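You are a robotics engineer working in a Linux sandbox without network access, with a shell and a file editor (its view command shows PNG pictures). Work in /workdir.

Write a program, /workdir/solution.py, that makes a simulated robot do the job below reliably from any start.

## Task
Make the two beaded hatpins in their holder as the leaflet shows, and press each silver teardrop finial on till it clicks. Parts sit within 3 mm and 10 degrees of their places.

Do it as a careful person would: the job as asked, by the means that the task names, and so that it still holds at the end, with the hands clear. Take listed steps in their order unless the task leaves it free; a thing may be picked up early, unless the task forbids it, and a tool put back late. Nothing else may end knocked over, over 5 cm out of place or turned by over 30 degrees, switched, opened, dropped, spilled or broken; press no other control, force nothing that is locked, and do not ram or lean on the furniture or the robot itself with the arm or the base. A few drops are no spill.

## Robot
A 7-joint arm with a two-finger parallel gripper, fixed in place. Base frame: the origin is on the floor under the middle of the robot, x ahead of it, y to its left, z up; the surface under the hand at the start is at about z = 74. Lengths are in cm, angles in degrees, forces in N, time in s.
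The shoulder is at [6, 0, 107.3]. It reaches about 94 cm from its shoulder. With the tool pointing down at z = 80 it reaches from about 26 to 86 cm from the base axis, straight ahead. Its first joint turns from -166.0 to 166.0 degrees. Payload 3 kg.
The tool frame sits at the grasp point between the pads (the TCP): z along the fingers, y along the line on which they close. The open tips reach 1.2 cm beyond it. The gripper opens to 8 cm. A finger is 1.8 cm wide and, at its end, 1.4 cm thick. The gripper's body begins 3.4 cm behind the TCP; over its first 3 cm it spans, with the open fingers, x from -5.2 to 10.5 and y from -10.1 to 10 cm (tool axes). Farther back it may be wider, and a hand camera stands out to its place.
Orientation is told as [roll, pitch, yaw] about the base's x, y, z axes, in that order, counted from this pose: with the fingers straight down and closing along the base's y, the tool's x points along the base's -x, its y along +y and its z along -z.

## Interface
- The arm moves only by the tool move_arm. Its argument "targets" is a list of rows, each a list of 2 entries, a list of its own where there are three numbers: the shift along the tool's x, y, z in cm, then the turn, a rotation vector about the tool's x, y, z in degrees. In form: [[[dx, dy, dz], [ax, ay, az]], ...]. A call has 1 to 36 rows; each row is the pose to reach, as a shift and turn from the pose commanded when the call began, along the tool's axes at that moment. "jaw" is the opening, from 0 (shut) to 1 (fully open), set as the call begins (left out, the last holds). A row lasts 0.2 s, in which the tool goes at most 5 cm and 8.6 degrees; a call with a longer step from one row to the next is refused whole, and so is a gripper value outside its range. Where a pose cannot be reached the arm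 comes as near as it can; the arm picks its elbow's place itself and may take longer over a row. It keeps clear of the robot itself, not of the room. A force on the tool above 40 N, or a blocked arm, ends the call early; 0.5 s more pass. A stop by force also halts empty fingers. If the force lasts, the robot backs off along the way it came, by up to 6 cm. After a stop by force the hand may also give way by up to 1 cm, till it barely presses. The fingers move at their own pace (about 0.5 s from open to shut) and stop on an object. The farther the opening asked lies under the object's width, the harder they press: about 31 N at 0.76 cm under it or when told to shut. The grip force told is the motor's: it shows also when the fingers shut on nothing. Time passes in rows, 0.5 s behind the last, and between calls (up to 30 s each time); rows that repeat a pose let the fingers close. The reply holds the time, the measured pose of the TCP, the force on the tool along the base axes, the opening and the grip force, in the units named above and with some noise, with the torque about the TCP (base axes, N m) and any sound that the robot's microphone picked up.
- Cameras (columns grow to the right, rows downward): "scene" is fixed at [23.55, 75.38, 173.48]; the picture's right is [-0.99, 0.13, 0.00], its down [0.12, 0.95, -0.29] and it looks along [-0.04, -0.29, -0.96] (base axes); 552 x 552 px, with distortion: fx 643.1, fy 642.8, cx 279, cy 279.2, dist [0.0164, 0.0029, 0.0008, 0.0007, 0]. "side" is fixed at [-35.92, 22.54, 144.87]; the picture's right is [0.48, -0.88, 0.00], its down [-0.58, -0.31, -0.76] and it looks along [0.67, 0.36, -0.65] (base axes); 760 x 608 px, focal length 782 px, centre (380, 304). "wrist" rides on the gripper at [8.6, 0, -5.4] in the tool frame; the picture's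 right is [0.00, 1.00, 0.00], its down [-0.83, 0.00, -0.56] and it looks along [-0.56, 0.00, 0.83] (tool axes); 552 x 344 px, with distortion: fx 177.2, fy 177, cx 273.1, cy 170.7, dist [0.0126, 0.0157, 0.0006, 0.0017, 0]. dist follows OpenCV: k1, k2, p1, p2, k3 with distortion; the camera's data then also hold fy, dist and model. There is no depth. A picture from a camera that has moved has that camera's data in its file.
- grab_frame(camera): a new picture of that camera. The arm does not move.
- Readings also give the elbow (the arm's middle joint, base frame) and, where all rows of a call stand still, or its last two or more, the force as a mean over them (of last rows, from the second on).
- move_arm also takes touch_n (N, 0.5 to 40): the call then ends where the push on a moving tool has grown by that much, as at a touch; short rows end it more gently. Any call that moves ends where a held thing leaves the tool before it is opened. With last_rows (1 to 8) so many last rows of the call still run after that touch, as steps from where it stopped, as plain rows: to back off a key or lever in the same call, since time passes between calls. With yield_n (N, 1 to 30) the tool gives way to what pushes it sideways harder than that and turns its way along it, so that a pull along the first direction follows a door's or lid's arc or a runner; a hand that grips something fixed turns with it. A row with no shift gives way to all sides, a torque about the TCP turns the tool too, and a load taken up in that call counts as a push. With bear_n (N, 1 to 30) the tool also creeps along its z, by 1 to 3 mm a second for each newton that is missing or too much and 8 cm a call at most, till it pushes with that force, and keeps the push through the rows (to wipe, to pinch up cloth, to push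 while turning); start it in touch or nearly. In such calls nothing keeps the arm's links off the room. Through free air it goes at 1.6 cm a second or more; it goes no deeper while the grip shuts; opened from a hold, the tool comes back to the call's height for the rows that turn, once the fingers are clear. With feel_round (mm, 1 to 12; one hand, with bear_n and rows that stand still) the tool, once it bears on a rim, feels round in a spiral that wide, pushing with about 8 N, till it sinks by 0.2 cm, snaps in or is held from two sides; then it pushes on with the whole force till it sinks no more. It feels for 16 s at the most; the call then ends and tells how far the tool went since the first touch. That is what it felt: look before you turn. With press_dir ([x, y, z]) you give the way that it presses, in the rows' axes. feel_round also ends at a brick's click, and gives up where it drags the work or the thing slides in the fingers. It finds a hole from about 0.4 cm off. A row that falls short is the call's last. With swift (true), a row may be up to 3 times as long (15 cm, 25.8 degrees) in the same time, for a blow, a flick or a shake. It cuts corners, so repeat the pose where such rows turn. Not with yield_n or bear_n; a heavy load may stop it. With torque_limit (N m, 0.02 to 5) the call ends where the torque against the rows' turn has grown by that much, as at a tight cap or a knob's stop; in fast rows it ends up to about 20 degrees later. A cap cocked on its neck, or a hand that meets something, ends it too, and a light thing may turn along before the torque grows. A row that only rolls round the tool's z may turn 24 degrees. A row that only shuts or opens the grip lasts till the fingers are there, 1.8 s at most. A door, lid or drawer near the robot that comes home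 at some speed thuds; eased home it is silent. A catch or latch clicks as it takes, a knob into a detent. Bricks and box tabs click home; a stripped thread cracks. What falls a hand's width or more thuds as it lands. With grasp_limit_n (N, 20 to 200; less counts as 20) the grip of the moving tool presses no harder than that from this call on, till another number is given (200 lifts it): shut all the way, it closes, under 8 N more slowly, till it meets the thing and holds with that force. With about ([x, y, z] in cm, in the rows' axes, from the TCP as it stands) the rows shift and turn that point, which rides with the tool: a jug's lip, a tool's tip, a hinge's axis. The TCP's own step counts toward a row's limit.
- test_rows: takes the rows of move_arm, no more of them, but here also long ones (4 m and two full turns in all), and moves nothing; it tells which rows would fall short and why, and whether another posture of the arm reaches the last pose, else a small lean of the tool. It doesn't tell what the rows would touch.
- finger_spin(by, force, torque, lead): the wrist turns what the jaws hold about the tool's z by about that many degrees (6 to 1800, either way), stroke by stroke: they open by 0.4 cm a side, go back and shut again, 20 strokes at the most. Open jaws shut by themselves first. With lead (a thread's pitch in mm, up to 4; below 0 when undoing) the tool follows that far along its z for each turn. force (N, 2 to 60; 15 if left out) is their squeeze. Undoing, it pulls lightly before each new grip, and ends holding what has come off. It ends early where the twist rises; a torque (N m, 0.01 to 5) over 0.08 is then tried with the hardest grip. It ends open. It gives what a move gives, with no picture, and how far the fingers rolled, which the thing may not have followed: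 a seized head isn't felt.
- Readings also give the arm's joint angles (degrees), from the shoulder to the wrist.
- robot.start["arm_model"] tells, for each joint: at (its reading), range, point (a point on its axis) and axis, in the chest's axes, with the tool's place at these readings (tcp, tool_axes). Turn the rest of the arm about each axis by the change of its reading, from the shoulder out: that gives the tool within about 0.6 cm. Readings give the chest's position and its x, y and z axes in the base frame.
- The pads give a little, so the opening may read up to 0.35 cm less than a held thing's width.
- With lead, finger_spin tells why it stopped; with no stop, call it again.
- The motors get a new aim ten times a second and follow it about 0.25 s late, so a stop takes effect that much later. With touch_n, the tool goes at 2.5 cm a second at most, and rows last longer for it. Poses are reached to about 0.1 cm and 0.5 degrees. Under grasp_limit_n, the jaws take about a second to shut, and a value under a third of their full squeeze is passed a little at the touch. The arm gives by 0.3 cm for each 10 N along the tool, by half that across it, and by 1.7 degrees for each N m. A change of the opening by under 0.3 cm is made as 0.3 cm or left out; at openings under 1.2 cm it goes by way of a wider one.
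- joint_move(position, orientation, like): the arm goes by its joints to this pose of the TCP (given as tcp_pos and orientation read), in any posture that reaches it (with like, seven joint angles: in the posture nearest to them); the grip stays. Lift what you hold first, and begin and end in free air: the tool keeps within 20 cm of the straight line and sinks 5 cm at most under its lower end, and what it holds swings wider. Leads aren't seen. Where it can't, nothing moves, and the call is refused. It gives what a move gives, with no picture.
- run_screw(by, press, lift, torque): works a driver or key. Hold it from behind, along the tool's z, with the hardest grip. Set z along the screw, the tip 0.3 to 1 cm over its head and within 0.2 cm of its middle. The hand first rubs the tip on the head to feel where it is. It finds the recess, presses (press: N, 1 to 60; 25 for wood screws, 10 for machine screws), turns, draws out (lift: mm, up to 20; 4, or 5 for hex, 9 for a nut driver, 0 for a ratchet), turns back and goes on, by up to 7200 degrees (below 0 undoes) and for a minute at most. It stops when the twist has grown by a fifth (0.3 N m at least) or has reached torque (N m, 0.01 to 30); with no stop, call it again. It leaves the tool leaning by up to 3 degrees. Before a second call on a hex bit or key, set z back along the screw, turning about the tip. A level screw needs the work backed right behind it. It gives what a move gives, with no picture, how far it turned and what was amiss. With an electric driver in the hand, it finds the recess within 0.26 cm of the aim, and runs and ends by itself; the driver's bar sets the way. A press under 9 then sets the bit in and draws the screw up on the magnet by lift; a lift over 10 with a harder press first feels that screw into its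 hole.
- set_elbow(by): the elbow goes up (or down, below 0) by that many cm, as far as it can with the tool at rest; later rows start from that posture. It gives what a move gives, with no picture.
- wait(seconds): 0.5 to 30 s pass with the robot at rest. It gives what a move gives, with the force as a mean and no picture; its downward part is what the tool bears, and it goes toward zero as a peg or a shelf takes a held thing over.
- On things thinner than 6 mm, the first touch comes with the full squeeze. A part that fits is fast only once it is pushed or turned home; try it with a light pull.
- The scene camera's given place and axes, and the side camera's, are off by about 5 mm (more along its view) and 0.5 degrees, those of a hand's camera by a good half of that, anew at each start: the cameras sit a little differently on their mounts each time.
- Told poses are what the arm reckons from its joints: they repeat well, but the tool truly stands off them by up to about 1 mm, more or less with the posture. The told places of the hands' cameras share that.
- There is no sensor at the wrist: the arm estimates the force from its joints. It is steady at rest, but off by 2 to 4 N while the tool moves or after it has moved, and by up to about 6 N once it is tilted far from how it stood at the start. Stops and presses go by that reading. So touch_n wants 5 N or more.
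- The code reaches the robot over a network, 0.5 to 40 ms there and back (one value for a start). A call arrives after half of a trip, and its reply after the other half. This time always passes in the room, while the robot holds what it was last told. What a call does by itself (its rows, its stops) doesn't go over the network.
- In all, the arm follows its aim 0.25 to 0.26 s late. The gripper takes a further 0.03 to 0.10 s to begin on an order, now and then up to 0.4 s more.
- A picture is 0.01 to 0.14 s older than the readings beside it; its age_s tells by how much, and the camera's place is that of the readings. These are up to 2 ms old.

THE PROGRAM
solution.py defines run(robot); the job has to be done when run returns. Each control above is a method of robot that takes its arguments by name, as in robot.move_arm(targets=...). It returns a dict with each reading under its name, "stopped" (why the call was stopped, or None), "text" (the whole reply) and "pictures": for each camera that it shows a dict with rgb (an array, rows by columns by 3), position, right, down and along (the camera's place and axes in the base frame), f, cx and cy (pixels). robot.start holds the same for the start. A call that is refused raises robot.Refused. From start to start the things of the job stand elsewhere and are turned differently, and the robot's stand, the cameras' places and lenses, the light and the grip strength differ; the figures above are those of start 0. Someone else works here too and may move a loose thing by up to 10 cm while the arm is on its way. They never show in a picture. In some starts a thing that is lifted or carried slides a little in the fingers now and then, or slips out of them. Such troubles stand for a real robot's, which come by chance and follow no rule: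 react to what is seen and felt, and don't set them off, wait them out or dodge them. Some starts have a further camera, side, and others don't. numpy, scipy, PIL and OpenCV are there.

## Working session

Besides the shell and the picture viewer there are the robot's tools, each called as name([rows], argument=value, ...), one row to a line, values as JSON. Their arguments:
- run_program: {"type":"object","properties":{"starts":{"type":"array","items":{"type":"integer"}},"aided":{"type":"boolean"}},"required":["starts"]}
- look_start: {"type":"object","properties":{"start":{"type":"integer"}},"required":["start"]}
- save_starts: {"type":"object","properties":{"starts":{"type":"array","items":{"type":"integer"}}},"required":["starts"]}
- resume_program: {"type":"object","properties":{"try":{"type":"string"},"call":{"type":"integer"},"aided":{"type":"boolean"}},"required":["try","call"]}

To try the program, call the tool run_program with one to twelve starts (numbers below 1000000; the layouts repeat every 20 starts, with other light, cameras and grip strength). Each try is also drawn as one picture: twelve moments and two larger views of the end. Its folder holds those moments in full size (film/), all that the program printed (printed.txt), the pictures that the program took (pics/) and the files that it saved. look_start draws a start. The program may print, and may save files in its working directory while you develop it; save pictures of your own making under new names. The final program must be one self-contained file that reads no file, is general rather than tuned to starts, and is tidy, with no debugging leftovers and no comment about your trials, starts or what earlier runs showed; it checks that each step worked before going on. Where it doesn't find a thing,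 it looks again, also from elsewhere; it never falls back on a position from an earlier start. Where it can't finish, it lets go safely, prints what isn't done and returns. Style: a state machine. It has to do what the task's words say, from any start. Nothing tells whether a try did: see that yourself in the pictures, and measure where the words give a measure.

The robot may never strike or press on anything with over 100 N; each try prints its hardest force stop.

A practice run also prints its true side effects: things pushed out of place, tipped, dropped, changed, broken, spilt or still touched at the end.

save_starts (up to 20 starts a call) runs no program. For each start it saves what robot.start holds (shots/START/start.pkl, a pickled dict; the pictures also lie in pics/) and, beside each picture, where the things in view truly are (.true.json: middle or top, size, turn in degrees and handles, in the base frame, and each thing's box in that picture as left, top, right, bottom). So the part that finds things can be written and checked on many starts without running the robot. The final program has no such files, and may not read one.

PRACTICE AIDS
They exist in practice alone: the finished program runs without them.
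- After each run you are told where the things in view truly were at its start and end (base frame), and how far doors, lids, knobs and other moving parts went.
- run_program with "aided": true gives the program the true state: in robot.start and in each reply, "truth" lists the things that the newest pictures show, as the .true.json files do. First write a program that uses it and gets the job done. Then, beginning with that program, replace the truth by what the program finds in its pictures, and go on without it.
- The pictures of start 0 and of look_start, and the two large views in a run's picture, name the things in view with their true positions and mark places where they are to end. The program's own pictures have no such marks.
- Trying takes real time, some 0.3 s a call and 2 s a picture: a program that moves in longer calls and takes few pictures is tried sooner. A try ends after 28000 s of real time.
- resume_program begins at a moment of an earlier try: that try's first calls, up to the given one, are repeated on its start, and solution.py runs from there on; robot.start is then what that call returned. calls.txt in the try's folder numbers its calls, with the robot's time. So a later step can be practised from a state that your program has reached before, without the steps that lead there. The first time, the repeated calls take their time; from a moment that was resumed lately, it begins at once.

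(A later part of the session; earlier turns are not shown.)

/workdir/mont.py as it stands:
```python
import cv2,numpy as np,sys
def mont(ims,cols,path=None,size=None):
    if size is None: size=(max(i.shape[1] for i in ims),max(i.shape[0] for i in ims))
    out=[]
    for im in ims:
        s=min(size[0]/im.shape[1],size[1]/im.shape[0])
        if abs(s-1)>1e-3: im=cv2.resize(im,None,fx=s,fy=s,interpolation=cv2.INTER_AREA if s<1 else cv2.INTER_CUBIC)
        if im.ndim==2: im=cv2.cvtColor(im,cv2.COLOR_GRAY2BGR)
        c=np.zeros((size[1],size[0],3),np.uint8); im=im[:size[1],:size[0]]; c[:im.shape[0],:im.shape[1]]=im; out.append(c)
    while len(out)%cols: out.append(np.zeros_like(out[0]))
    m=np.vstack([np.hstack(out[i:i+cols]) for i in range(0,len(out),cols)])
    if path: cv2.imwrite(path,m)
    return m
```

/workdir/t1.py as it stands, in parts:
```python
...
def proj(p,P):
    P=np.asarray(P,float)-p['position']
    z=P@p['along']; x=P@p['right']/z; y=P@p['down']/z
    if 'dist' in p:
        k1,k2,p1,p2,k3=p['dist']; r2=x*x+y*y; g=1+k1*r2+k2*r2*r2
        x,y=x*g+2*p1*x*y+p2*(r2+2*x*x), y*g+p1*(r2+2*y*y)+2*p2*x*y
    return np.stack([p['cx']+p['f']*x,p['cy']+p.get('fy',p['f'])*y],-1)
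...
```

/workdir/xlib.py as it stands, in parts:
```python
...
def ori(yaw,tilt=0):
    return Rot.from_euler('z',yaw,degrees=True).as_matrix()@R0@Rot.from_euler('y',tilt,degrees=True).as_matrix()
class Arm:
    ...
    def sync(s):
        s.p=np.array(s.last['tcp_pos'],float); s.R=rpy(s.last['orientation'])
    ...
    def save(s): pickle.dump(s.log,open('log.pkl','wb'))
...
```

View /workdir/v/a.png

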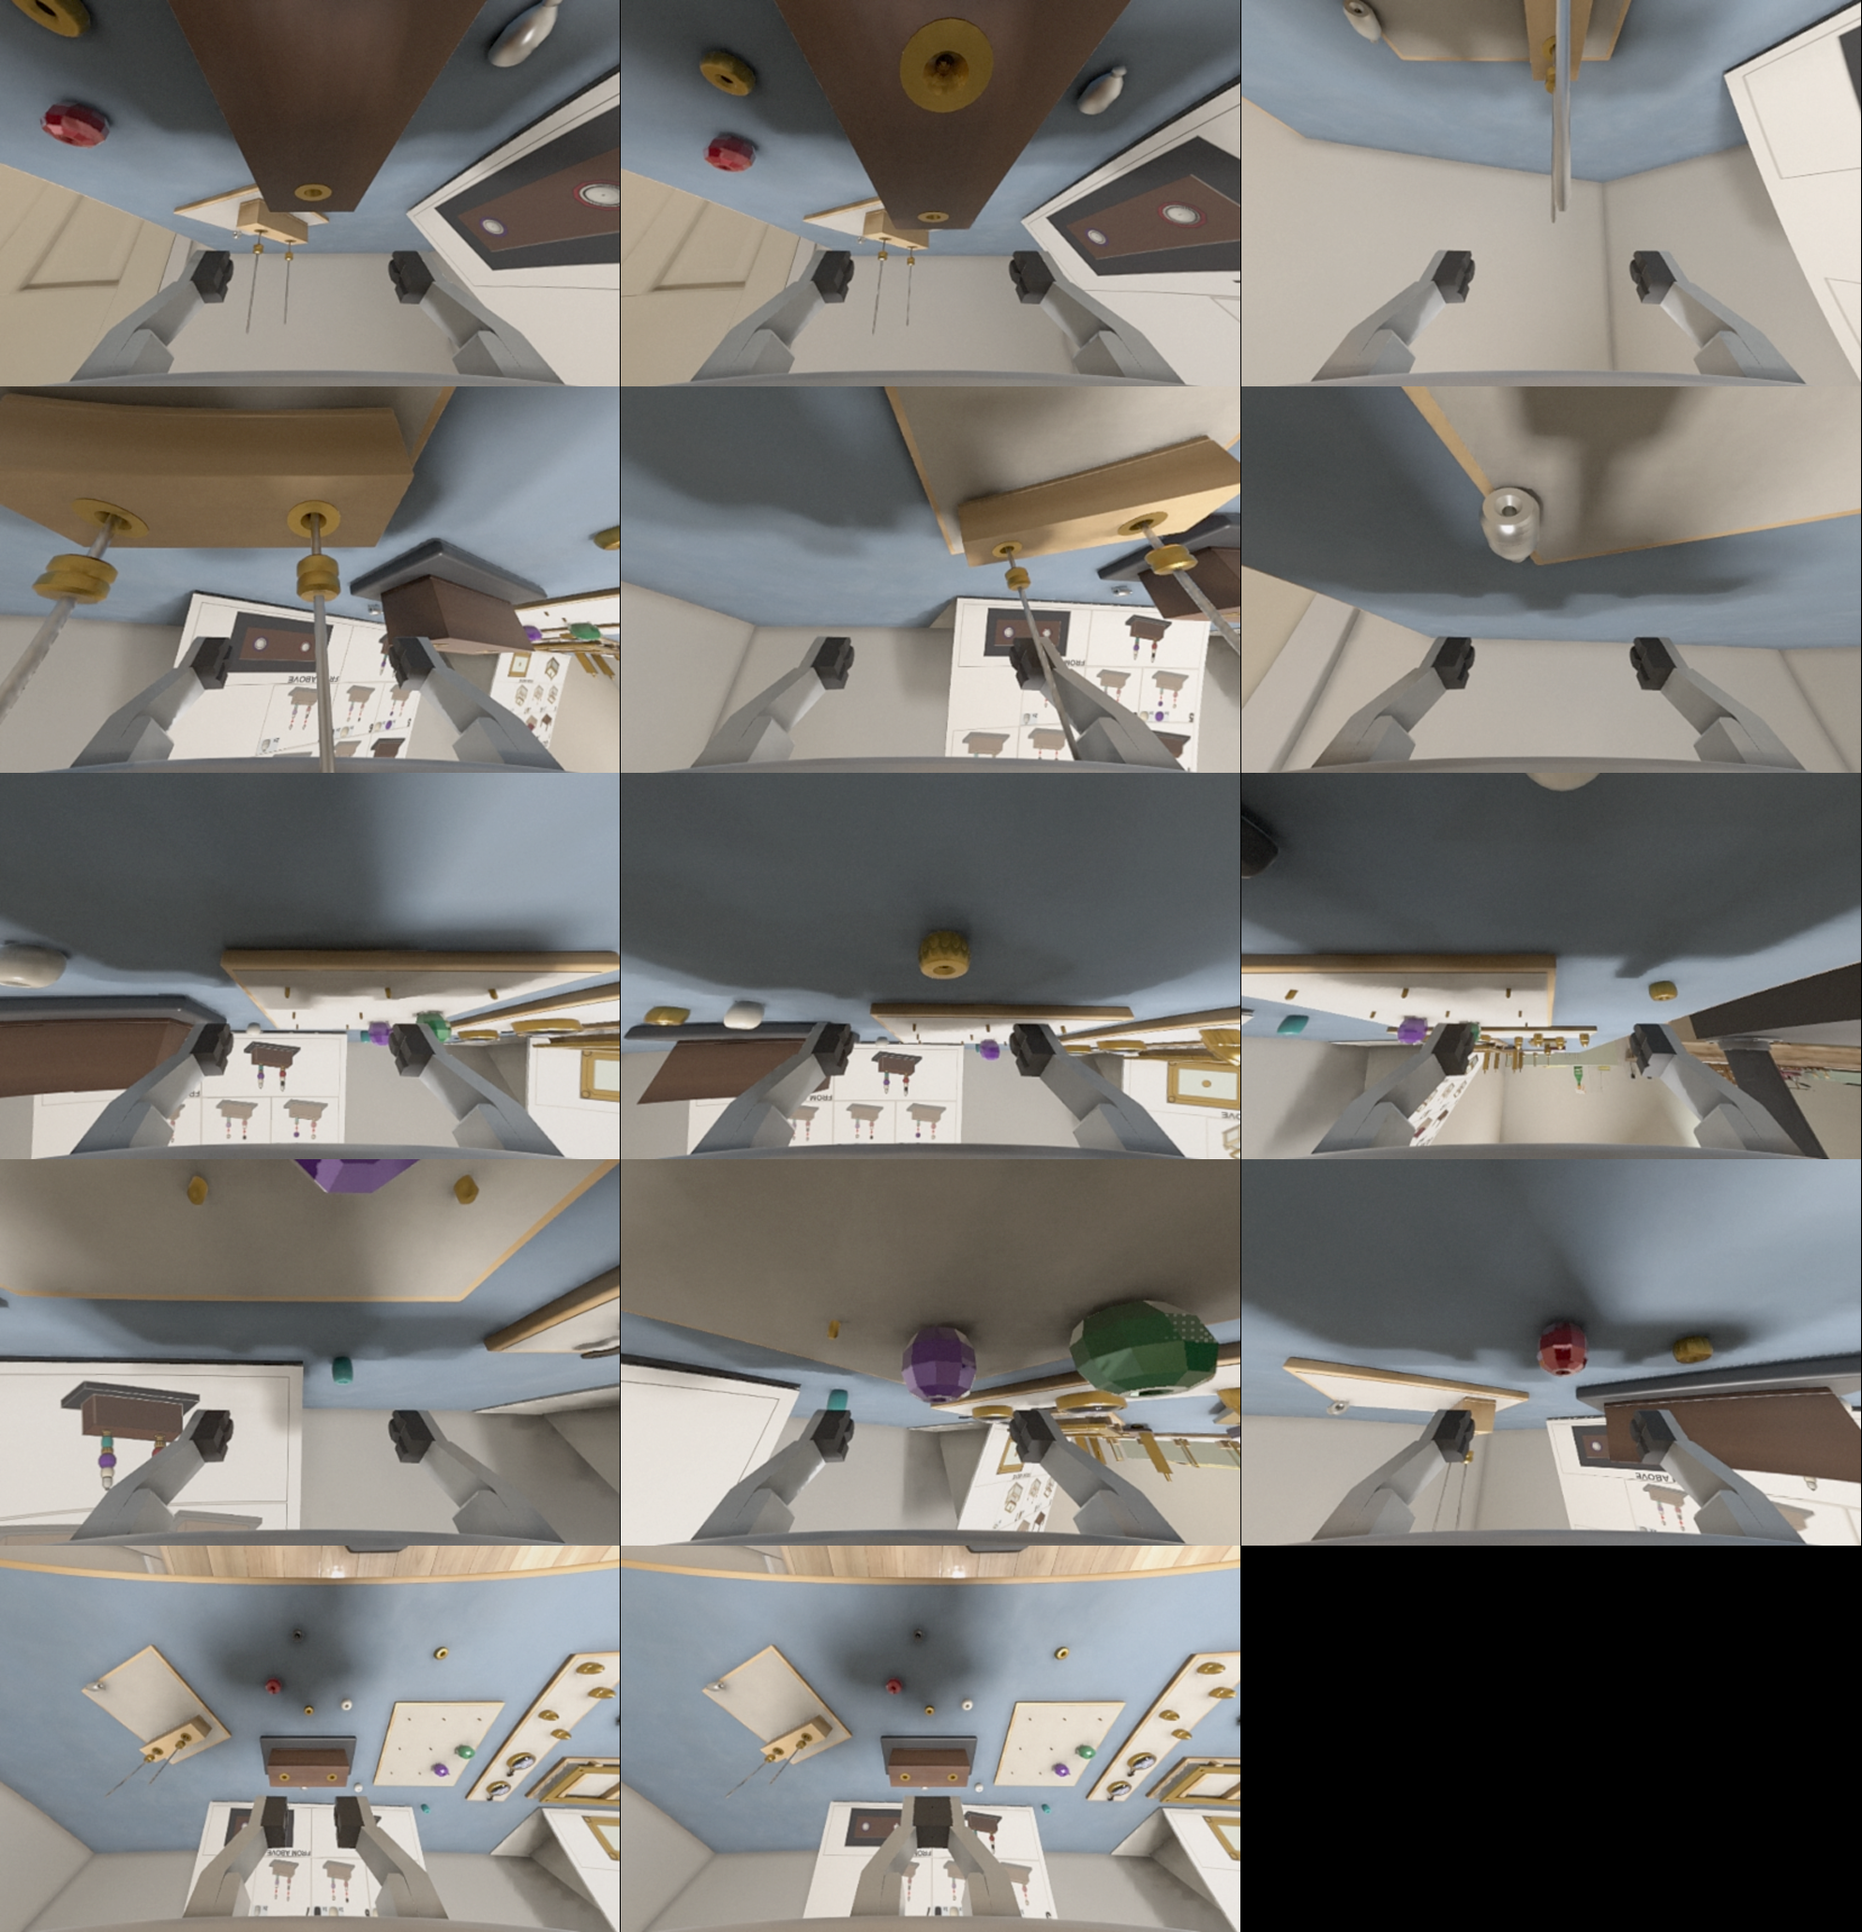

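```bash
cd /workdir; cat > vlib.py <<'E'
import numpy as np,cv2,json,pickle
from scipy.spatial.transform import Rotation as Rot
class Cam:
    def __init__(s,p,fix=None):
        s.p=p; s.rgb=p['rgb']; s.C=np.array(p['position'],float)
        M=np.array([p['right'],p['down'],p['along']],float).T
        u,_,vt=np.linalg.svd(M); s.M=u@vt
        if fix is not None:
            s.C=s.C+s.M@fix[:3]; s.M=s.M@Rot.from_rotvec(fix[3:]).as_matrix()
        s.f=np.array([p['f'],p.get('fy',p['f'])]); s.c=np.array([p['cx'],p['cy']]); s.d=np.array(p.get('dist',[0]*5),float)
    def proj(s,P):
        Q=(np.asarray(P,float)-s.C)@s.M; x=Q[...,0]/Q[...,2]; y=Q[...,1]/Q[...,2]
        k1,k2,p1,p2,k3=s.d; r2=x*x+y*y; g=1+k1*r2+k2*r2*r2
        return np.stack([x*g+2*p1*x*y+p2*(r2+2*x*x), y*g+p1*(r2+2*y*y)+2*p2*x*y],-1)*s.f+s.c
    def ray(s,uv):
        K=np.array([[s.f[0],0,s.c[0]],[0,s.f[1],s.c[1]],[0,0,1]])
        uv=np.asarray(uv,float)
        n=cv2.undistortPointsIter(uv.reshape(-1,1,2),K,s.d,None,None,(3,30,1e-9)).reshape(uv.shape)
        d=np.concatenate([n,np.ones(n.shape[:-1]+(1,))],-1)@s.M.T
        return d/np.linalg.norm(d,axis=-1,keepdims=True)
    def onz(s,uv,z):
        d=s.ray(uv); return s.C+d*((z-s.C[2])/d[...,2:])
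    def sample(s,P,interp=cv2.INTER_CUBIC):
        uv=s.proj(P).astype(np.float32)
        return cv2.remap(s.rgb,uv[...,0],uv[...,1],interp)
def load(f):
    p=json.load(open(f.replace('.png','.json'))); p['rgb']=cv2.imread(f)[...,::-1].copy(); return p
def tri(cams,uvs):
    A=np.zeros((3,3));b=np.zeros(3)
    for c,uv in zip(cams,uvs):
        d=c.ray(uv); P=np.eye(3)-np.outer(d,d); A+=P; b+=P@c.C
    return np.linalg.solve(A,b)
E
python3 -c "
from vlib import *
side=Cam(load('shots/0/pics/000_side.png')); w=Cam(load('runs/003_start0/pics/004_wrist.png'))
print(w.onz([144.5,139.5],74),w.onz([415,145],74), side.onz([350,244],74),side.onz([157,432],74))
B=side.onz([350,244],74.3)
d=side.ray([252,57]); print(side.C+d*(B[0]-side.C[0])/d[0])
B=side.onz([157,432],74.3)
d=side.ray([0,218]); print(side.C+d*(B[0]-side.C[0])/d[0])
print(side.onz([42,373],74))
for uv in [(346,119),(644,199)]: print(side.onz(uv,74))
"
cat > solution.py <<'E'
import sys,os
sys.path.insert(0,'/workdir')
from xlib import *
def run(robot):
    a=Arm(robot)
    def go(p,R=None,**k):
        a.sync(); return a.go(p,R,hold=2,**k)
    def look():
        r=a.look(); r['state']={k:a.last[k] for k in ('tcp_pos','orientation','joint angles','opening')}
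    H=np.array([24.5,58.5,79.6])
    go([24.5,50,96],ori(90))
    for yaw,tilt,off in [(90,0,(0,0,9)),(90,0,(4,0,5)),(90,0,(-4,0,5)),(90,0,(0,0,3)),(90,25,(0,5,5)),(90,-15,(0,0,6)),(135,0,(0,0,6)),(170,0,(0,-1,6)),(170,25,(-4,-1,6)),(45,0,(0,0,6)),(10,0,(0,-1,6)),(10,25,(4,-1,6)),(90,0,(0,0,9))]:
        go(H+off,ori(yaw,tilt)); look()
    go([24.5,50,100],ori(90))
    # show the hand to the fixed cameras
    go([10,40,110],ori(90)); a.look('side'); a.look('scene')
    go([-5,38,120],ori(90)); a.look('side')
    go([-5,38,120],ori(118)); a.look('side')
    go([-5,38,120],ori(28)); a.look('side')
    go([-5,38,120],ori(118),jaw=0.2); a.look('side')
    a.save()
E
```

```text
[44.62760688 71.22823971 74.        ] [ 1.77550766 72.80482656 74.        ] [46.22266883 72.24913058 74.        ] [ 3.69449852 73.57098732 74.        ]
[ 45.87495046  86.69042148 100.70252029]
[ 3.52680627 87.84310073 99.52359463]
[ 4.20750846 92.6425702  74.        ]
[80.49419664 93.01332679 74.        ]
[79.9349049  36.04956829 74.        ]
```

run_program(starts=[0])

```text
start 0: the program ran to its end; ended at 44 s after 39 calls; force stops 0; side effects: none; picture: runs/005_start0/film.png
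truly, at the start (base frame, cm): hatpin middle [41.5, 53.3, 80.8], turned 119.0 degrees; fluted bead middle [24.4, 49.8, 74.4], turned 83.0 degrees; faceted bead middle [29.2, 45.9, 75.0], turned -8.0 degrees; glass pearl middle [14.8, 66.1, 74.7], turned -19.0 degrees; barrel bead middle [25.8, 39.8, 74.8], turned 153.0 degrees; hatpin middle [46.4, 56.0, 80.8], turned 119.0 degrees; barrel bead middle [0.0, 72.2, 74.8], turned -6.0 degrees; fluted bead middle [8.1, 42.0, 74.4], turned 149.0 degrees; faceted bead middle [1.9, 60.4, 75.8], turned -19.0 degrees; glass pearl middle [19.1, 48.7, 74.7], turned -90.0 degrees; teardrop finial middle [52.4, 47.3, 75.4], turned 9.0 degrees; teardrop finial middle [24.9, 66.1, 74.6], turned -176.0 degrees; hatpin holder middle [24.5, 58.5, 76.8], turned 0.0 degrees; bead board middle [4.5, 57.0, 74.6], turned 0.0 degrees; spare green bead middle [-0.5, 56.5, 75.8], turned 90.0 degrees; pin board middle [45.7, 51.8, 75.8], turned 29.0 degrees
truly, at the end (base frame, cm): hatpin middle [41.5, 53.3, 80.8], turned 119.0 degrees; fluted bead middle [24.4, 49.8, 74.4], turned 83.0 degrees; faceted bead middle [29.2, 45.9, 75.0], turned -8.0 degrees; glass pearl middle [14.8, 66.1, 74.7], turned -19.0 degrees; barrel bead middle [25.8, 39.8, 74.8], turned 153.0 degrees; hatpin middle [46.4, 56.0, 80.8], turned 119.0 degrees; barrel bead middle [0.0, 72.2, 74.8], turned -6.0 degrees; fluted bead middle [8.1, 42.0, 74.4], turned 149.0 degrees; faceted bead middle [1.9, 60.4, 75.8], turned -19.0 degrees; glass pearl middle [19.1, 48.7, 74.7], turned -90.0 degrees; teardrop finial middle [52.4, 47.3, 75.4], turned 9.0 degrees; teardrop finial middle [24.9, 66.1, 74.6], turned -176.0 degrees
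] [] 0.4
go [20.5 58.5 84.6] -> [20.48, 58.51, 84.6] [0.2, 0.0, 89.9] F [-0.2, 1.3, -0.6] op 8.0 0.1 q [75.8, 27.9, 0.2, 115.7, 0.1, 36.4, -14.0] [] 0.4
go [24.5 58.5 82.6] -> [24.5, 58.56, 82.56] [-0.3, 0.0, 90.0] F [-0.8, 0.6, 1.1] op 8.0 0.0 q [74.3, 31.8, -1.8, 112.9, 1.1, 35.3, -18.1] [] 0.4
go [24.5 63.5 84.6] -> [24.48, 63.47, 84.63] [-0.1, 25.1, 90.1] F [0.4, -1.1, -0.8] op 8.0 0.2 q [77.9, 51.1, -3.4, 71.6, -3.7, 81.7, -13.6] [] 0.6
go [24.5 58.5 85.6] -> [24.54, 58.47, 85.61] [0.3, -15.0, 90.1] F [-0.3, 1.6, 1.0] op 8.0 0.0 q [66.3, 25.6, 6.1, 123.6, 8.3, 16.9, -26.4] [] 0.7
go [24.5 58.5 85.6] -> [24.52, 58.52, 85.59] [-0.1, 0.3, 134.7] F [-0.5, -0.5, -0.8] op 8.0 0.0 q [64.6, 28.6, 8.2, 113.1, -6.7, 38.8, -57.8] [] 0.6
go [24.5 57.5 85.6] -> [24.49, 57.5, 85.63] [0.0, 0.0, 170.2] F [-0.8, 1.0, 0.6] op 8.0 0.0 q [56.8, 27.9, 15.6, 115.4, -11.7, 38.2, -90.2] [] 0.6
go [20.5 57.5 85.6] -> [20.52, 57.52, 85.6] [-0.1, 24.7, 170.0] F [1.1, -0.1, -1.1] op 8.0 0.1 q [79.1, 26.9, 1.5, 115.7, -38.0, 44.2, -60.3] [] 0.6
go [24.5 58.5 85.6] -> [24.43, 58.54, 85.54] [-0.2, -0.3, 44.8] F [1.1, 1.0, 0.3] op 8.0 0.0 q [78.7, 28.4, -6.3, 113.4, 4.4, 38.3, 24.9] [] 1.3
go [24.5 57.5 85.6] -> [24.53, 57.45, 85.69] [0.0, 0.3, 10.0] F [1.1, 0.2, 0.3] op 8.0 0.1 q [83.5, 27.4, -11.7, 115.3, 9.2, 38.2, 55.9] [] 0.6
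go [28.5 57.5 85.6] -> [28.51, 57.53, 85.59] [0.0, 24.8, 10.3] F [-0.7, 1.1, -0.3] op 8.0 0.0 q [68.2, 36.2, -5.4, 97.9, 25.5, 64.1, 38.2] [] 0.5
go [24.5 58.5 88.6] -> [24.51, 58.42, 88.57] [0.3, 0.1, 89.9] F [0.0, 1.3, -2.0] op 8.0 0.0 q [71.6, 25.0, 0.9, 113.2, -0.2, 41.9, -17.4] [] 1.0
go [ 24.5  50.  100. ] -> [24.47, 50.01, 99.99] [0.1, -0.2, 89.9] F [-1.2, 1.5, -0.3] op 8.0 0.0 q [68.5, 2.2, 1.2, 127.0, 0.2, 50.6, -20.3] [] 0.5
go [ 10.  40. 110.] -> [9.94, 40.04, 109.92] [-0.4, -0.1, 89.9] F [0.2, 0.9, -1.3] op 8.0 0.1 q [76.4, -27.1, 7.3, 141.7, 3.2, 65.2, -8.2] [] 0.8
go [ -5.  38. 120.] -> [-4.98, 37.95, 120.1] [0.0, 0.1, 90.3] F [0.9, 0.5, -0.5] op 8.0 0.0 q [83.3, -31.5, 17.8, 128.8, 9.3, 81.7, 6.9] [] 0.6
go [ -5.  38. 120.] -> [-5.0, 38.01, 119.94] [0.2, 0.2, 117.6] F [-0.8, 0.0, -0.2] op 8.0 0.1 q [88.3, -30.6, 13.9, 128.9, 7.2, 81.2, -18.4] [] 0.5
go [ -5.  38. 120.] -> [-4.98, 38.02, 120.02] [0.1, -0.1, 28.3] F [0.8, 0.6, -0.6] op 8.0 0.1 q [80.3, -32.1, 20.0, 128.9, 10.5, 81.6, 67.7] [] 1.0
go [ -5.  38. 120.] -> [-4.99, 37.97, 120.05] [0.0, -0.1, 118.1] F [0.1, 0.3, -1.0] op 1.64 0.1 q [97.5, -30.1, 6.8, 129.1, 3.4, 80.7, -15.2] [] 1.0
```

```bash
cd /workdir; python3 -c "
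from mont import *
from vlib import *
from xlib import *
import glob
L=pickle.load(open('runs/005_start0/log.pkl','rb'))
ims=[]
for r,yaw in zip(L[-4:],(90,118,28,118)):
    c=Cam(r['pictures']['side']); R=ori(yaw); p=np.array([-5,38,120.])
    im=cv2.resize(c.rgb[...,::-1],None,fx=1.5,fy=1.5)
    for P in [(0,0,0),(0,0,-3.4),(8.6,0,-5.4),(-5.2,0,-3.4),(10.5,0,-3.4),(0,10,-3.4),(0,-10,-3.4),(0,0,-10)]:
        u=c.proj(p+R@np.array(P))*1.5; cv2.circle(im,tuple(np.int32(u)),3,(0,0,255),-1)
    ims.append(im[:620,100:1050])
mont(ims,2,'v/a.png')
"
```

```text
(no output)
```

View /workdir/v/a.png

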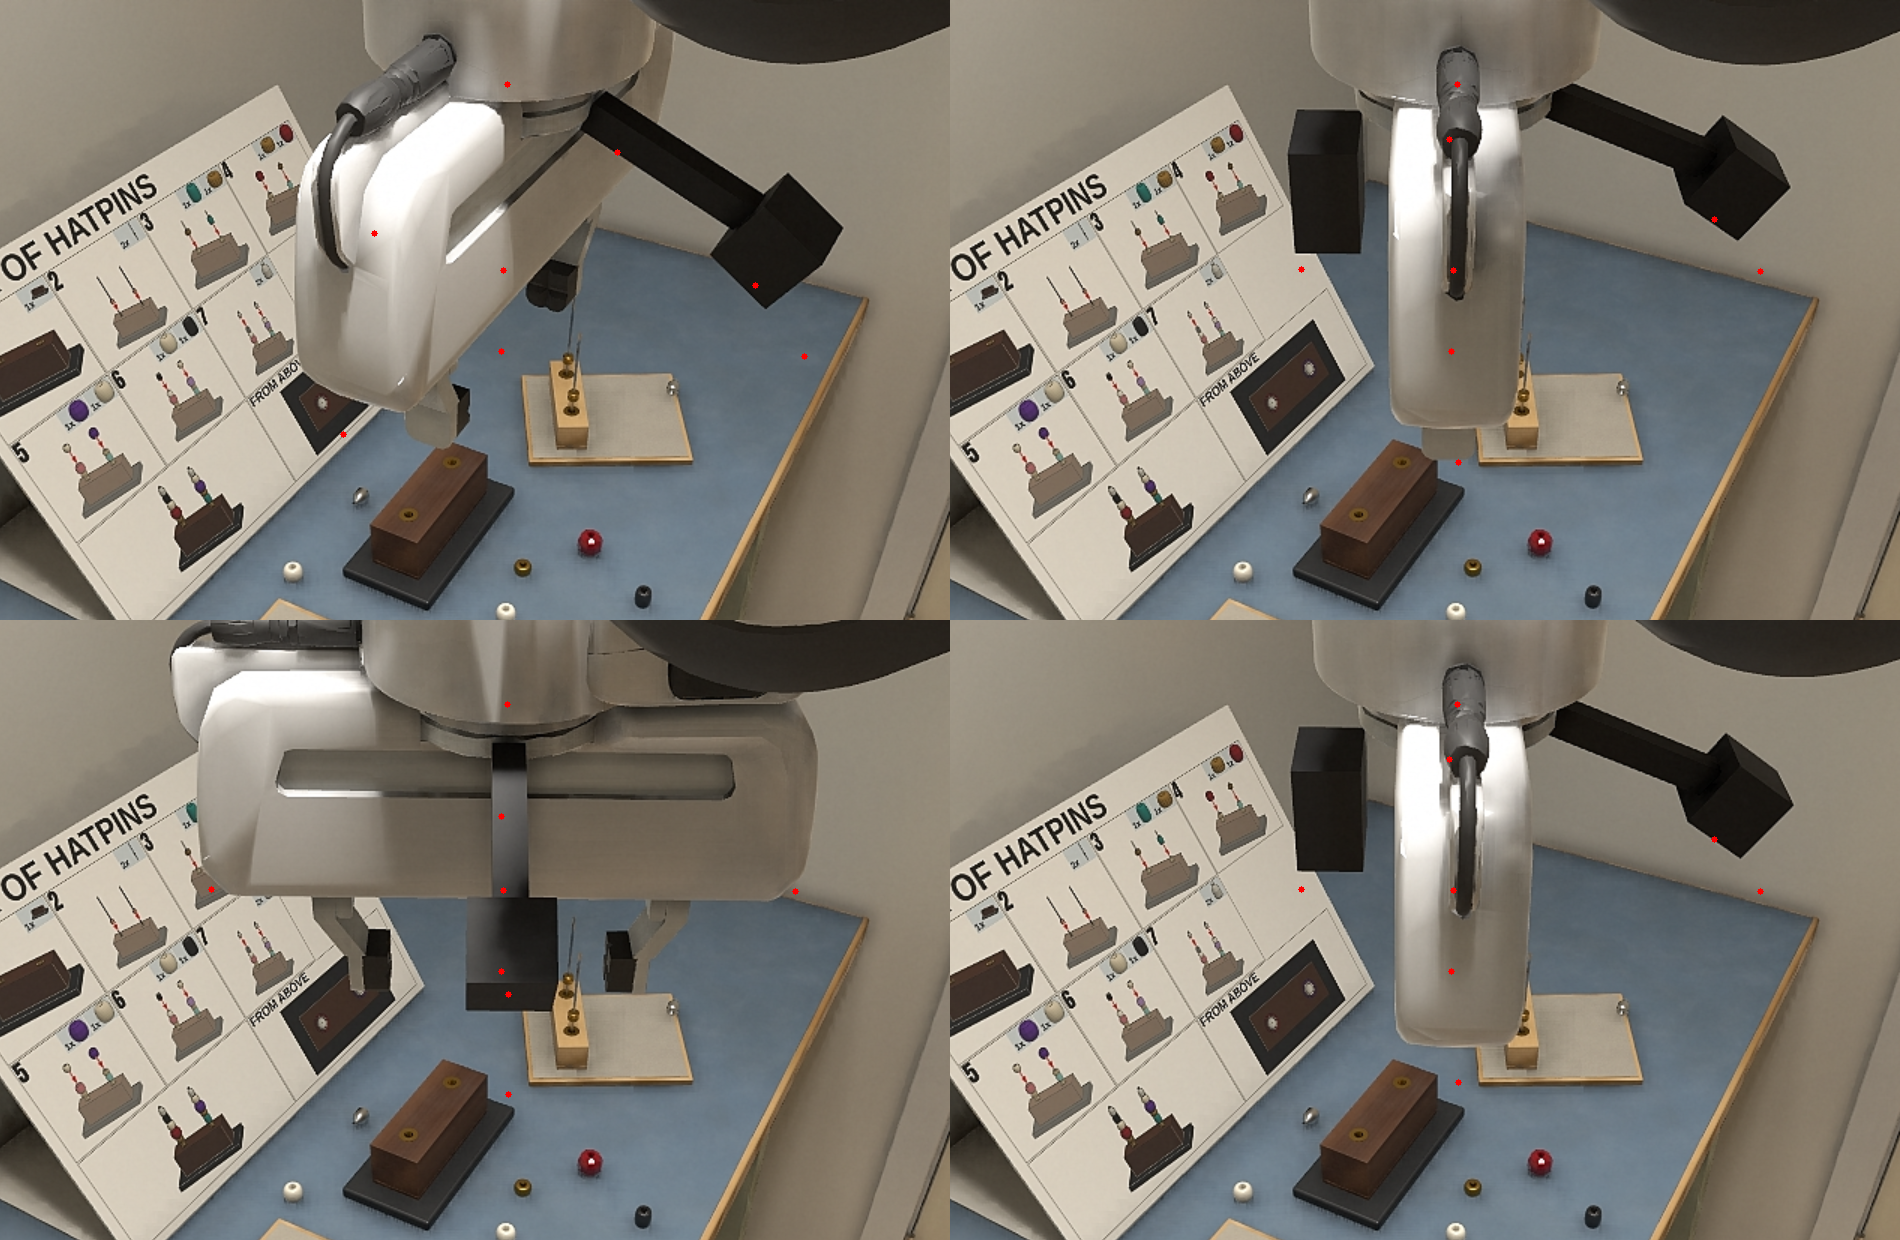

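```bash
cd /workdir; cat > t2.py <<'E'
from vlib import *
from mont import *
from scipy.optimize import least_squares
from scipy import ndimage as ndi
L=pickle.load(open('runs/005_start0/log.pkl','rb'))
L=[r for r in L if 'wrist' in r['pictures']]
def ring(cam,c,half=1.8,px=0.03):
    g=np.arange(-half,half+1e-6,px); X,Y=np.meshgrid(g,g)
    P=np.stack([X+c[0],Y+c[1],X*0+c[2]],-1)
    im=cam.sample(P).astype(np.float32)
    f=im[...,1]+im[...,0]*0.3-im[...,2]*0.8
    gy,gx=np.gradient(cv2.GaussianBlur(f,(0,0),1.0))
    best=None
    for r in np.arange(0.6,0.9,0.01):
        k=np.arange(-32,33)*px; x,y=np.meshgrid(k,k); rr=np.hypot(x,y)+1e-9; w=np.exp(-0.5*((rr-r)/0.03)**2); w/=w.sum()
        s=cv2.filter2D(gx,-1,-w*x/rr)+cv2.filter2D(gy,-1,-w*y/rr)
        if best is None or s.max()>best[0]: best=(s.max(),r,s)
    _,r,s=best; j,i=np.unravel_index(s.argmax(),s.shape)
    di=0.5*(s[j,i-1]-s[j,i+1])/(s[j,i-1]-2*s[j,i]+s[j,i+1]); dj=0.5*(s[j-1,i]-s[j+1,i])/(s[j-1,i]-2*s[j,i]+s[j+1,i])
    return np.array([c[0]+g[i]+di*px,c[1]+g[j]+dj*px,c[2]]),r,im.astype(np.uint8)
S=np.array([[24.5-3.7,58.5,79.6],[24.5+3.7,58.5,79.6]]); fix=np.zeros(6)
for it in range(2):
    obs=[];ims=[];rs=[]
    for r in L:
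        cam=Cam(r['pictures']['wrist'],fix)
        for k in range(2):
            q,rad,im=ring(cam,S[k]); obs.append((r['pictures']['wrist'],k,cam.proj(q))); ims.append(im[...,::-1]); rs.append(rad)
    def res(x):
        return np.concatenate([(Cam(p,x[:6]).proj(x[6:].reshape(2,3)[k])-uv)/177*np.linalg.norm(p['position']-S[k]) for p,k,uv in obs])
    o=least_squares(res,np.r_[fix,S.ravel()]); fix=o.x[:6]; S=o.x[6:].reshape(2,3)
    print(fix[:3],np.degrees(fix[3:]),S,np.round(rs,2))
print(np.round(o.fun.reshape(-1,4)*10,2))
print(np.sqrt(np.diag(np.linalg.inv(o.jac.T@o.jac)))*o.fun.std())
mont(ims,13,'v/a.png'); np.save('fix0.npy',fix)
for r in L:
    from xlib import rpy
    cam=Cam(r['pictures']['wrist']); st=r['state']; R=rpy(st['orientation'])
    print(np.round(R.T@(cam.C-st['tcp_pos']),3),np.round(R.T@cam.M[:,2],4),np.round(R.T@cam.M[:,0],4))
E
python3 t2.py
```

```text
[-0.22427106  0.10549724  0.27184234] [-0.1495849   0.21192098 -0.12214257] [[20.84500251 58.54418158 79.61799932]
 [28.01396937 58.5617246  79.60048407]] [0.76 0.76 0.77 0.77 0.77 0.76 0.76 0.76 0.77 0.76 0.76 0.76 0.77 0.77
 0.76 0.76 0.76 0.77 0.76 0.76 0.76 0.76 0.77 0.76 0.76 0.76]
[-0.22787458  0.10343711  0.27298368] [-0.15577604  0.22599695 -0.11512168] [[20.8451314  58.54407679 79.61708387]
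 [28.01391141 58.56187671 79.60017125]] [0.75 0.75 0.76 0.76 0.75 0.75 0.75 0.75 0.75 0.75 0.75 0.75 0.76 0.76
 0.75 0.75 0.75 0.75 0.75 0.75 0.75 0.75 0.75 0.75 0.76 0.75]
[[-0.06  0.06 -0.05  0.07]
 [-0.17 -0.1  -0.02 -0.04]
 [-0.14 -0.19 -0.25 -0.28]
 [ 0.03  0.02 -0.09 -0.05]
 [ 0.08 -0.13  0.12 -0.04]
 [-0.18  0.24 -0.4   0.22]
 [ 0.12 -0.2   0.08 -0.09]
 [ 0.04 -0.04 -0.08  0.08]
 [ 0.15  0.23  0.    0.33]
 [ 0.08  0.13  0.07  0.2 ]
 [ 0.19  0.    0.18 -0.19]
 [ 0.09 -0.05  0.01 -0.14]
 [ 0.18  0.01  0.08 -0.02]]
[0.02706157 0.0262352  0.0235386  0.00166724 0.00187674 0.00140123
 0.00737876 0.00846211 0.01625409 0.00711475 0.00813582 0.01626712]
[ 8.541 -0.073 -5.405] [-5.624e-01  3.000e-04  8.269e-01] [-4.e-04  1.e+00 -6.e-04]
[ 8.55  -0.066 -5.44 ] [-5.617e-01  4.000e-04  8.274e-01] [-7.e-04  1.e+00 -9.e-04]
[ 8.54  -0.086 -5.42 ] [-5.620e-01 -5.000e-04  8.271e-01] [-9.e-04  1.e+00  0.e+00]
[ 8.54  -0.078 -5.44 ] [-5.615e-01 -8.000e-04  8.275e-01] [-0.0015  1.     -0.    ]
[ 8.553 -0.08  -5.435] [-0.5625  0.0009  0.8268] [-9.0e-04  1.0e+00 -1.7e-03]
[ 8.548 -0.065 -5.345] [-5.625e-01 -2.000e-04  8.268e-01] [-7.e-04  1.e+00 -2.e-04]
[ 8.605 -0.132 -5.405] [-5.622e-01  5.000e-04  8.270e-01] [-3.e-04  1.e+00 -9.e-04]
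[ 8.705 -0.073 -5.43 ] [-0.5635 -0.001   0.8261] [-1.5e-03  1.0e+00  1.0e-04]
[ 8.689 -0.118 -5.425] [-0.562   0.001   0.8271] [-0.0014  1.     -0.0021]
[ 8.507 -0.013 -5.435] [-5.614e-01 -5.000e-04  8.276e-01] [-1.6e-03  1.0e+00 -4.0e-04]
[ 8.514  0.075 -5.425] [-5.615e-01 -5.000e-04  8.275e-01] [-7.e-04  1.e+00  1.e-04]
[ 8.557  0.07  -5.465] [-5.615e-01 -6.000e-04  8.275e-01] [-9.e-04  1.e+00  1.e-04]
[ 8.509 -0.056 -5.426] [-5.619e-01 -8.000e-04  8.272e-01] [-1.1e-03  1.0e+00  2.0e-04]
```

```bash
cd /workdir; cat >> vlib.py <<'E'
def chip(cam,c,half,px,up=(0,0,1.)):
    c=np.array(c,float); n=c-cam.C; n/=np.linalg.norm(n)
    e1=np.cross(n,up); e1/=np.linalg.norm(e1); e2=np.cross(n,e1)
    g=np.arange(-half,half+1e-6,px); X,Y=np.meshgrid(g,g)
    return cam.sample(c+X[...,None]*e1+Y[...,None]*e2),np.degrees(np.arcsin(-n[2])),np.linalg.norm(c-cam.C)
def grid(im,half,px,txt=''):
    im=(255*(im[...,::-1]/max(120,np.percentile(im,99.5))).clip(0,1)**0.75).astype(np.uint8).copy(); n=im.shape[0]
    for v in np.arange(-half,half+.01,0.1):
        k=int(round((v+half)/px)); l=14 if abs(v*2-round(v*2))<.01 else 6
        cv2.line(im,(k,0),(k,l),(0,0,255),1); cv2.line(im,(0,k),(l,k),(0,0,255),1);cv2.line(im,(k,n),(k,n-l),(0,0,255),1); cv2.line(im,(n,k),(n-l,k),(0,0,255),1)
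    cv2.putText(im,txt,(20,35),0,0.6,(0,255,0),1); return im
E
python3 -c "
from vlib import *
from mont import *
fix=np.load('fix0.npy'); D='runs/004_start0/pics/'
ims=[]
for f,c in [('011',(20.85,58.55,79.6)),('015',(41.5,53.3,86.0)),('021',(41.5,53.3,79.3)),('031',(52.6,46.2,75.4)),('011',(24.9,66.1,74.6)),('006',(24.9,66.1,74.6)),('041',(8.1,42,74.45)),('057',(1.9,60.4,75.8)),('052',(0,72.2,74.8)),('041',(19.1,48.7,74.7)),('062',(29.2,45.9,75.0))]:
    cam=Cam(load(D+f+'_wrist.png'),fix); im,el,d=chip(cam,c,1.4,0.007); ims.append(grid(im,1.4,0.007,f'{f} el{el:.0f} d{d:.1f}'))
cam=Cam(load('runs/003_start0/pics/029_wrist.png'),fix); im,el,d=chip(cam,(25.8,39.8,74.8),1.4,0.007); ims.append(grid(im,1.4,0.007,f'{f} el{el:.0f} d{d:.1f}'))
mont(ims,4,'v/a.png')
"
```

```text
(no output)
```

View /workdir/v/a.png

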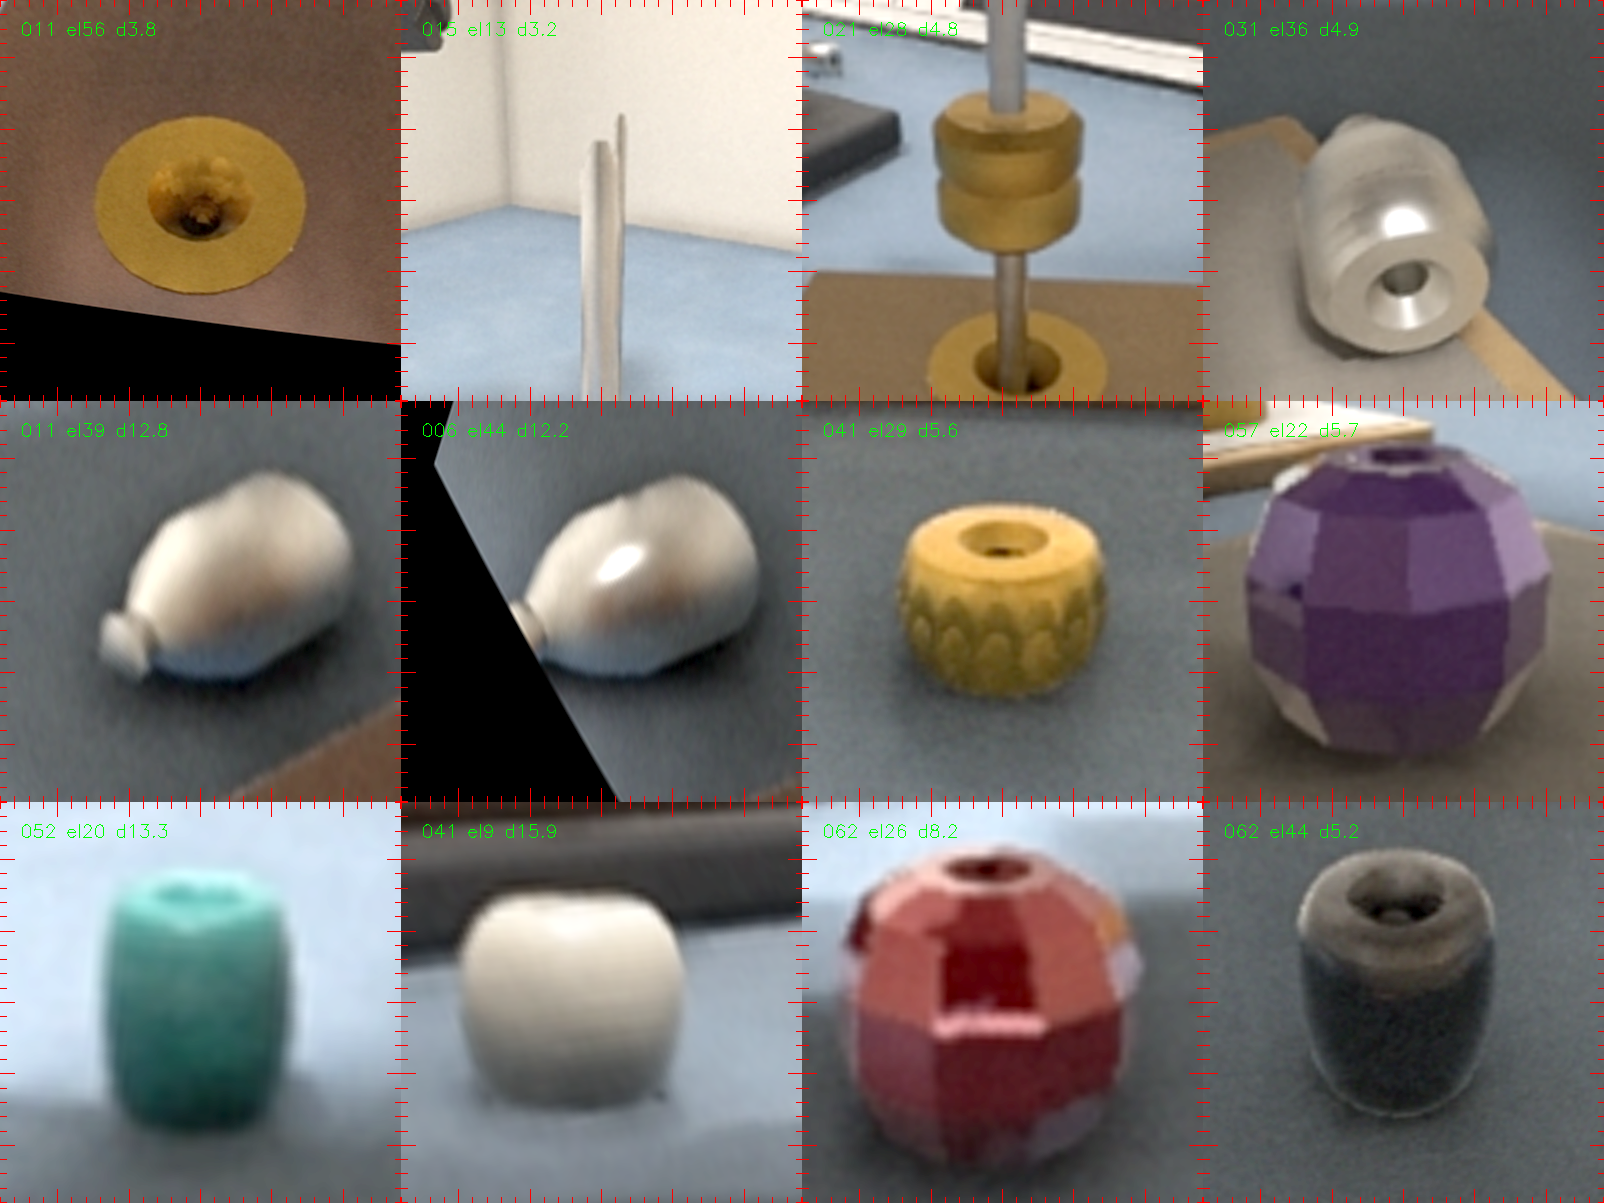

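```bash
cd /workdir; cat > xlib.py <<'E'
import numpy as np, pickle, time
from scipy.spatial.transform import Rotation as Rot
R0=np.diag([-1.,1,-1])
def rpy(o): return Rot.from_euler('xyz',o,degrees=True).as_matrix()@R0
def torpy(R): return list(Rot.from_matrix(R@R0).as_euler('xyz',degrees=True))
def ori(yaw,tilt=0):
    return Rot.from_euler('z',yaw,degrees=True).as_matrix()@R0@Rot.from_euler('y',tilt,degrees=True).as_matrix()
KN={'stopped','text','clock','tcp_pos','orientation','ft_force','ft_torque','opening','grip_force','joint angles','elbow',"joints allow a turn about the tool's z of",'chest position','chest axes','truth','pictures'}
class Arm:
    def __init__(s,robot):
        s.r=robot; s.last=robot.start; s.log=[]; s.bias=np.zeros(3); s.truth=robot.start.get('truth'); s.sync()
    def sync(s):
        s.p=np.array(s.last['tcp_pos'],float)+s.bias; s.R=rpy(s.last['orientation'])
    def show(s,tag,p):
        l=s.last; s.sync()
        print(tag,np.round(p,2),'->',np.round(s.p,2),l['orientation'],'F',l['ft_force'],'op',l['opening'],l['grip_force'],'q',np.int32(l['joint angles']),l['clock'],l['stopped'] or '',{k:v for k,v in l.items() if k not in KN} or '')
    def go(s,p,R=None,step=3.0,hold=2,**kw):
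        p=np.array(p,float); R=s.R if R is None else R
        d=s.R.T@(p-s.p); w=Rot.from_matrix(s.R.T@R).as_rotvec(degrees=True)
        n=int(max(1,np.ceil(np.linalg.norm(d)/step),np.ceil(np.linalg.norm(w)/8))); n=min(n,36-hold)
        rows=[[list(d*k/n),list(w*k/n)] for k in range(1,n+1)]
        rows+= [rows[-1]]*hold
        s.last=s.r.move_arm(targets=rows,**kw); s.show('go',p)
        return s.last
    def jaw(s,w,**kw):
        s.last=s.r.move_arm(targets=[[[0,0,0],[0,0,0]]]*3,jaw=w/8,**kw); s.show('jaw',w)
    def jm(s,p,R,like=None):
        kw={} if like is None else {'like':list(like)}
        s.last=s.r.joint_move(position=list(np.array(p)-s.bias),orientation=torpy(R),**kw); s.show('jm',p)
    def look(s,cam='wrist',tag=''):
        r=s.r.grab_frame(camera=cam); r['state']={k:s.last[k] for k in ('tcp_pos','orientation','joint angles','opening')}; r['tag']=tag; s.log.append(r)
        s.truth=r.get('truth')
        if cam=='wrist':
            s.bias=r['pictures']['wrist']['position']-rpy(s.last['orientation'])@[8.6,0,-5.4]-s.last['tcp_pos']; s.sync()
        return r
    def near(s,name,p):
        c=[t for t in s.truth if t['name']==name]
        t=min(c,key=lambda t:np.linalg.norm(np.array(t['centre'])-p)) if c else None
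        print('   truth',t and {k:t[k] for k in ('name','centre','yaw','tilt','foot_top_z')}); return t
    def save(s): pickle.dump(s.log,open('log.pkl','wb'))
E
cat > solution.py <<'E'
import sys,os
sys.path.insert(0,'/workdir')
from xlib import *
def run(robot):
    a=Arm(robot)
    S=[np.array([20.85,58.55,79.6]),np.array([28.02,58.56,79.6])]
    a.jm([41.5,53.3,95],ori(119),[56,20,0,115,0,45,-63])
    for k,P in enumerate([(41.5,53.3),(46.4,56.0)]):
        a.go([*P,92],ori(119),jaw=0.4); a.go([*P,88],ori(119)); a.look(); t=a.near('hatpin',[*P,80])
        a.go([*P,84.3],ori(119),touch_n=6); a.look()
        a.jaw(0); a.look(); a.near('hatpin',[*P,80])
        a.go([*P,88],ori(119),touch_n=15);a.go([*P,92],ori(119)); a.go([*S[k][:2],92],ori(90)); a.look(); t=a.near('hatpin',a.p)
        off=np.array(t['centre'])-a.p; print('off',off)
        q=S[k]-off*[1,1,0]
        a.go([*q[:2],89.3],ori(90)); a.look(); a.near('hatpin',a.p)
        a.go([*q[:2],84.0],ori(90),step=0.2,touch_n=7); a.look(); a.near('hatpin',a.p)
        a.jaw(2); a.look(); a.near('hatpin',a.p)
        a.go([*q[:2],92],ori(90)); a.look(); a.near('hatpin',a.p)
    for name,P,k,w,h in [('fluted bead',(24.4,49.8,74.45),0,1.5,.9),('faceted bead',(29.2,45.9,75.0),0,2.2,2),('glass pearl',(19.1,48.7,74.7),0,1.6,1.4),('barrel bead',(25.8,39.8,74.8),0,1.4,1.6)]:
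        a.go([*P[:2],92],ori(90),jaw=(w+1.2)/8); a.go([*P[:2],77.5],ori(90)); a.look(); a.near(name,P)
        a.go([*P[:2],75.4],ori(90),step=0.3,touch_n=6); a.look()
        a.jaw(0); a.look(); a.near(name,P)
        a.go([*P[:2],92],ori(90)); a.go([*S[k][:2],89.5],ori(90)); a.look(); t=a.near(name,a.p); off=np.array(t['centre'])-a.p
        t=a.near('hatpin',S[k]); q=S[k]+(np.array(t['centre'])-S[k])*2.2-off
        a.go([*q[:2],88.9],ori(90)); a.look()
        a.go([*q[:2],86.2],ori(90),step=0.15,touch_n=6); a.look(); a.near(name,a.p)
        a.jaw(w+1); a.look(); a.near(name,a.p);a.near('hatpin',S[k])
        a.go([*q[:2],92],ori(90))
    a.save()
E
```

```text
(no output)
```

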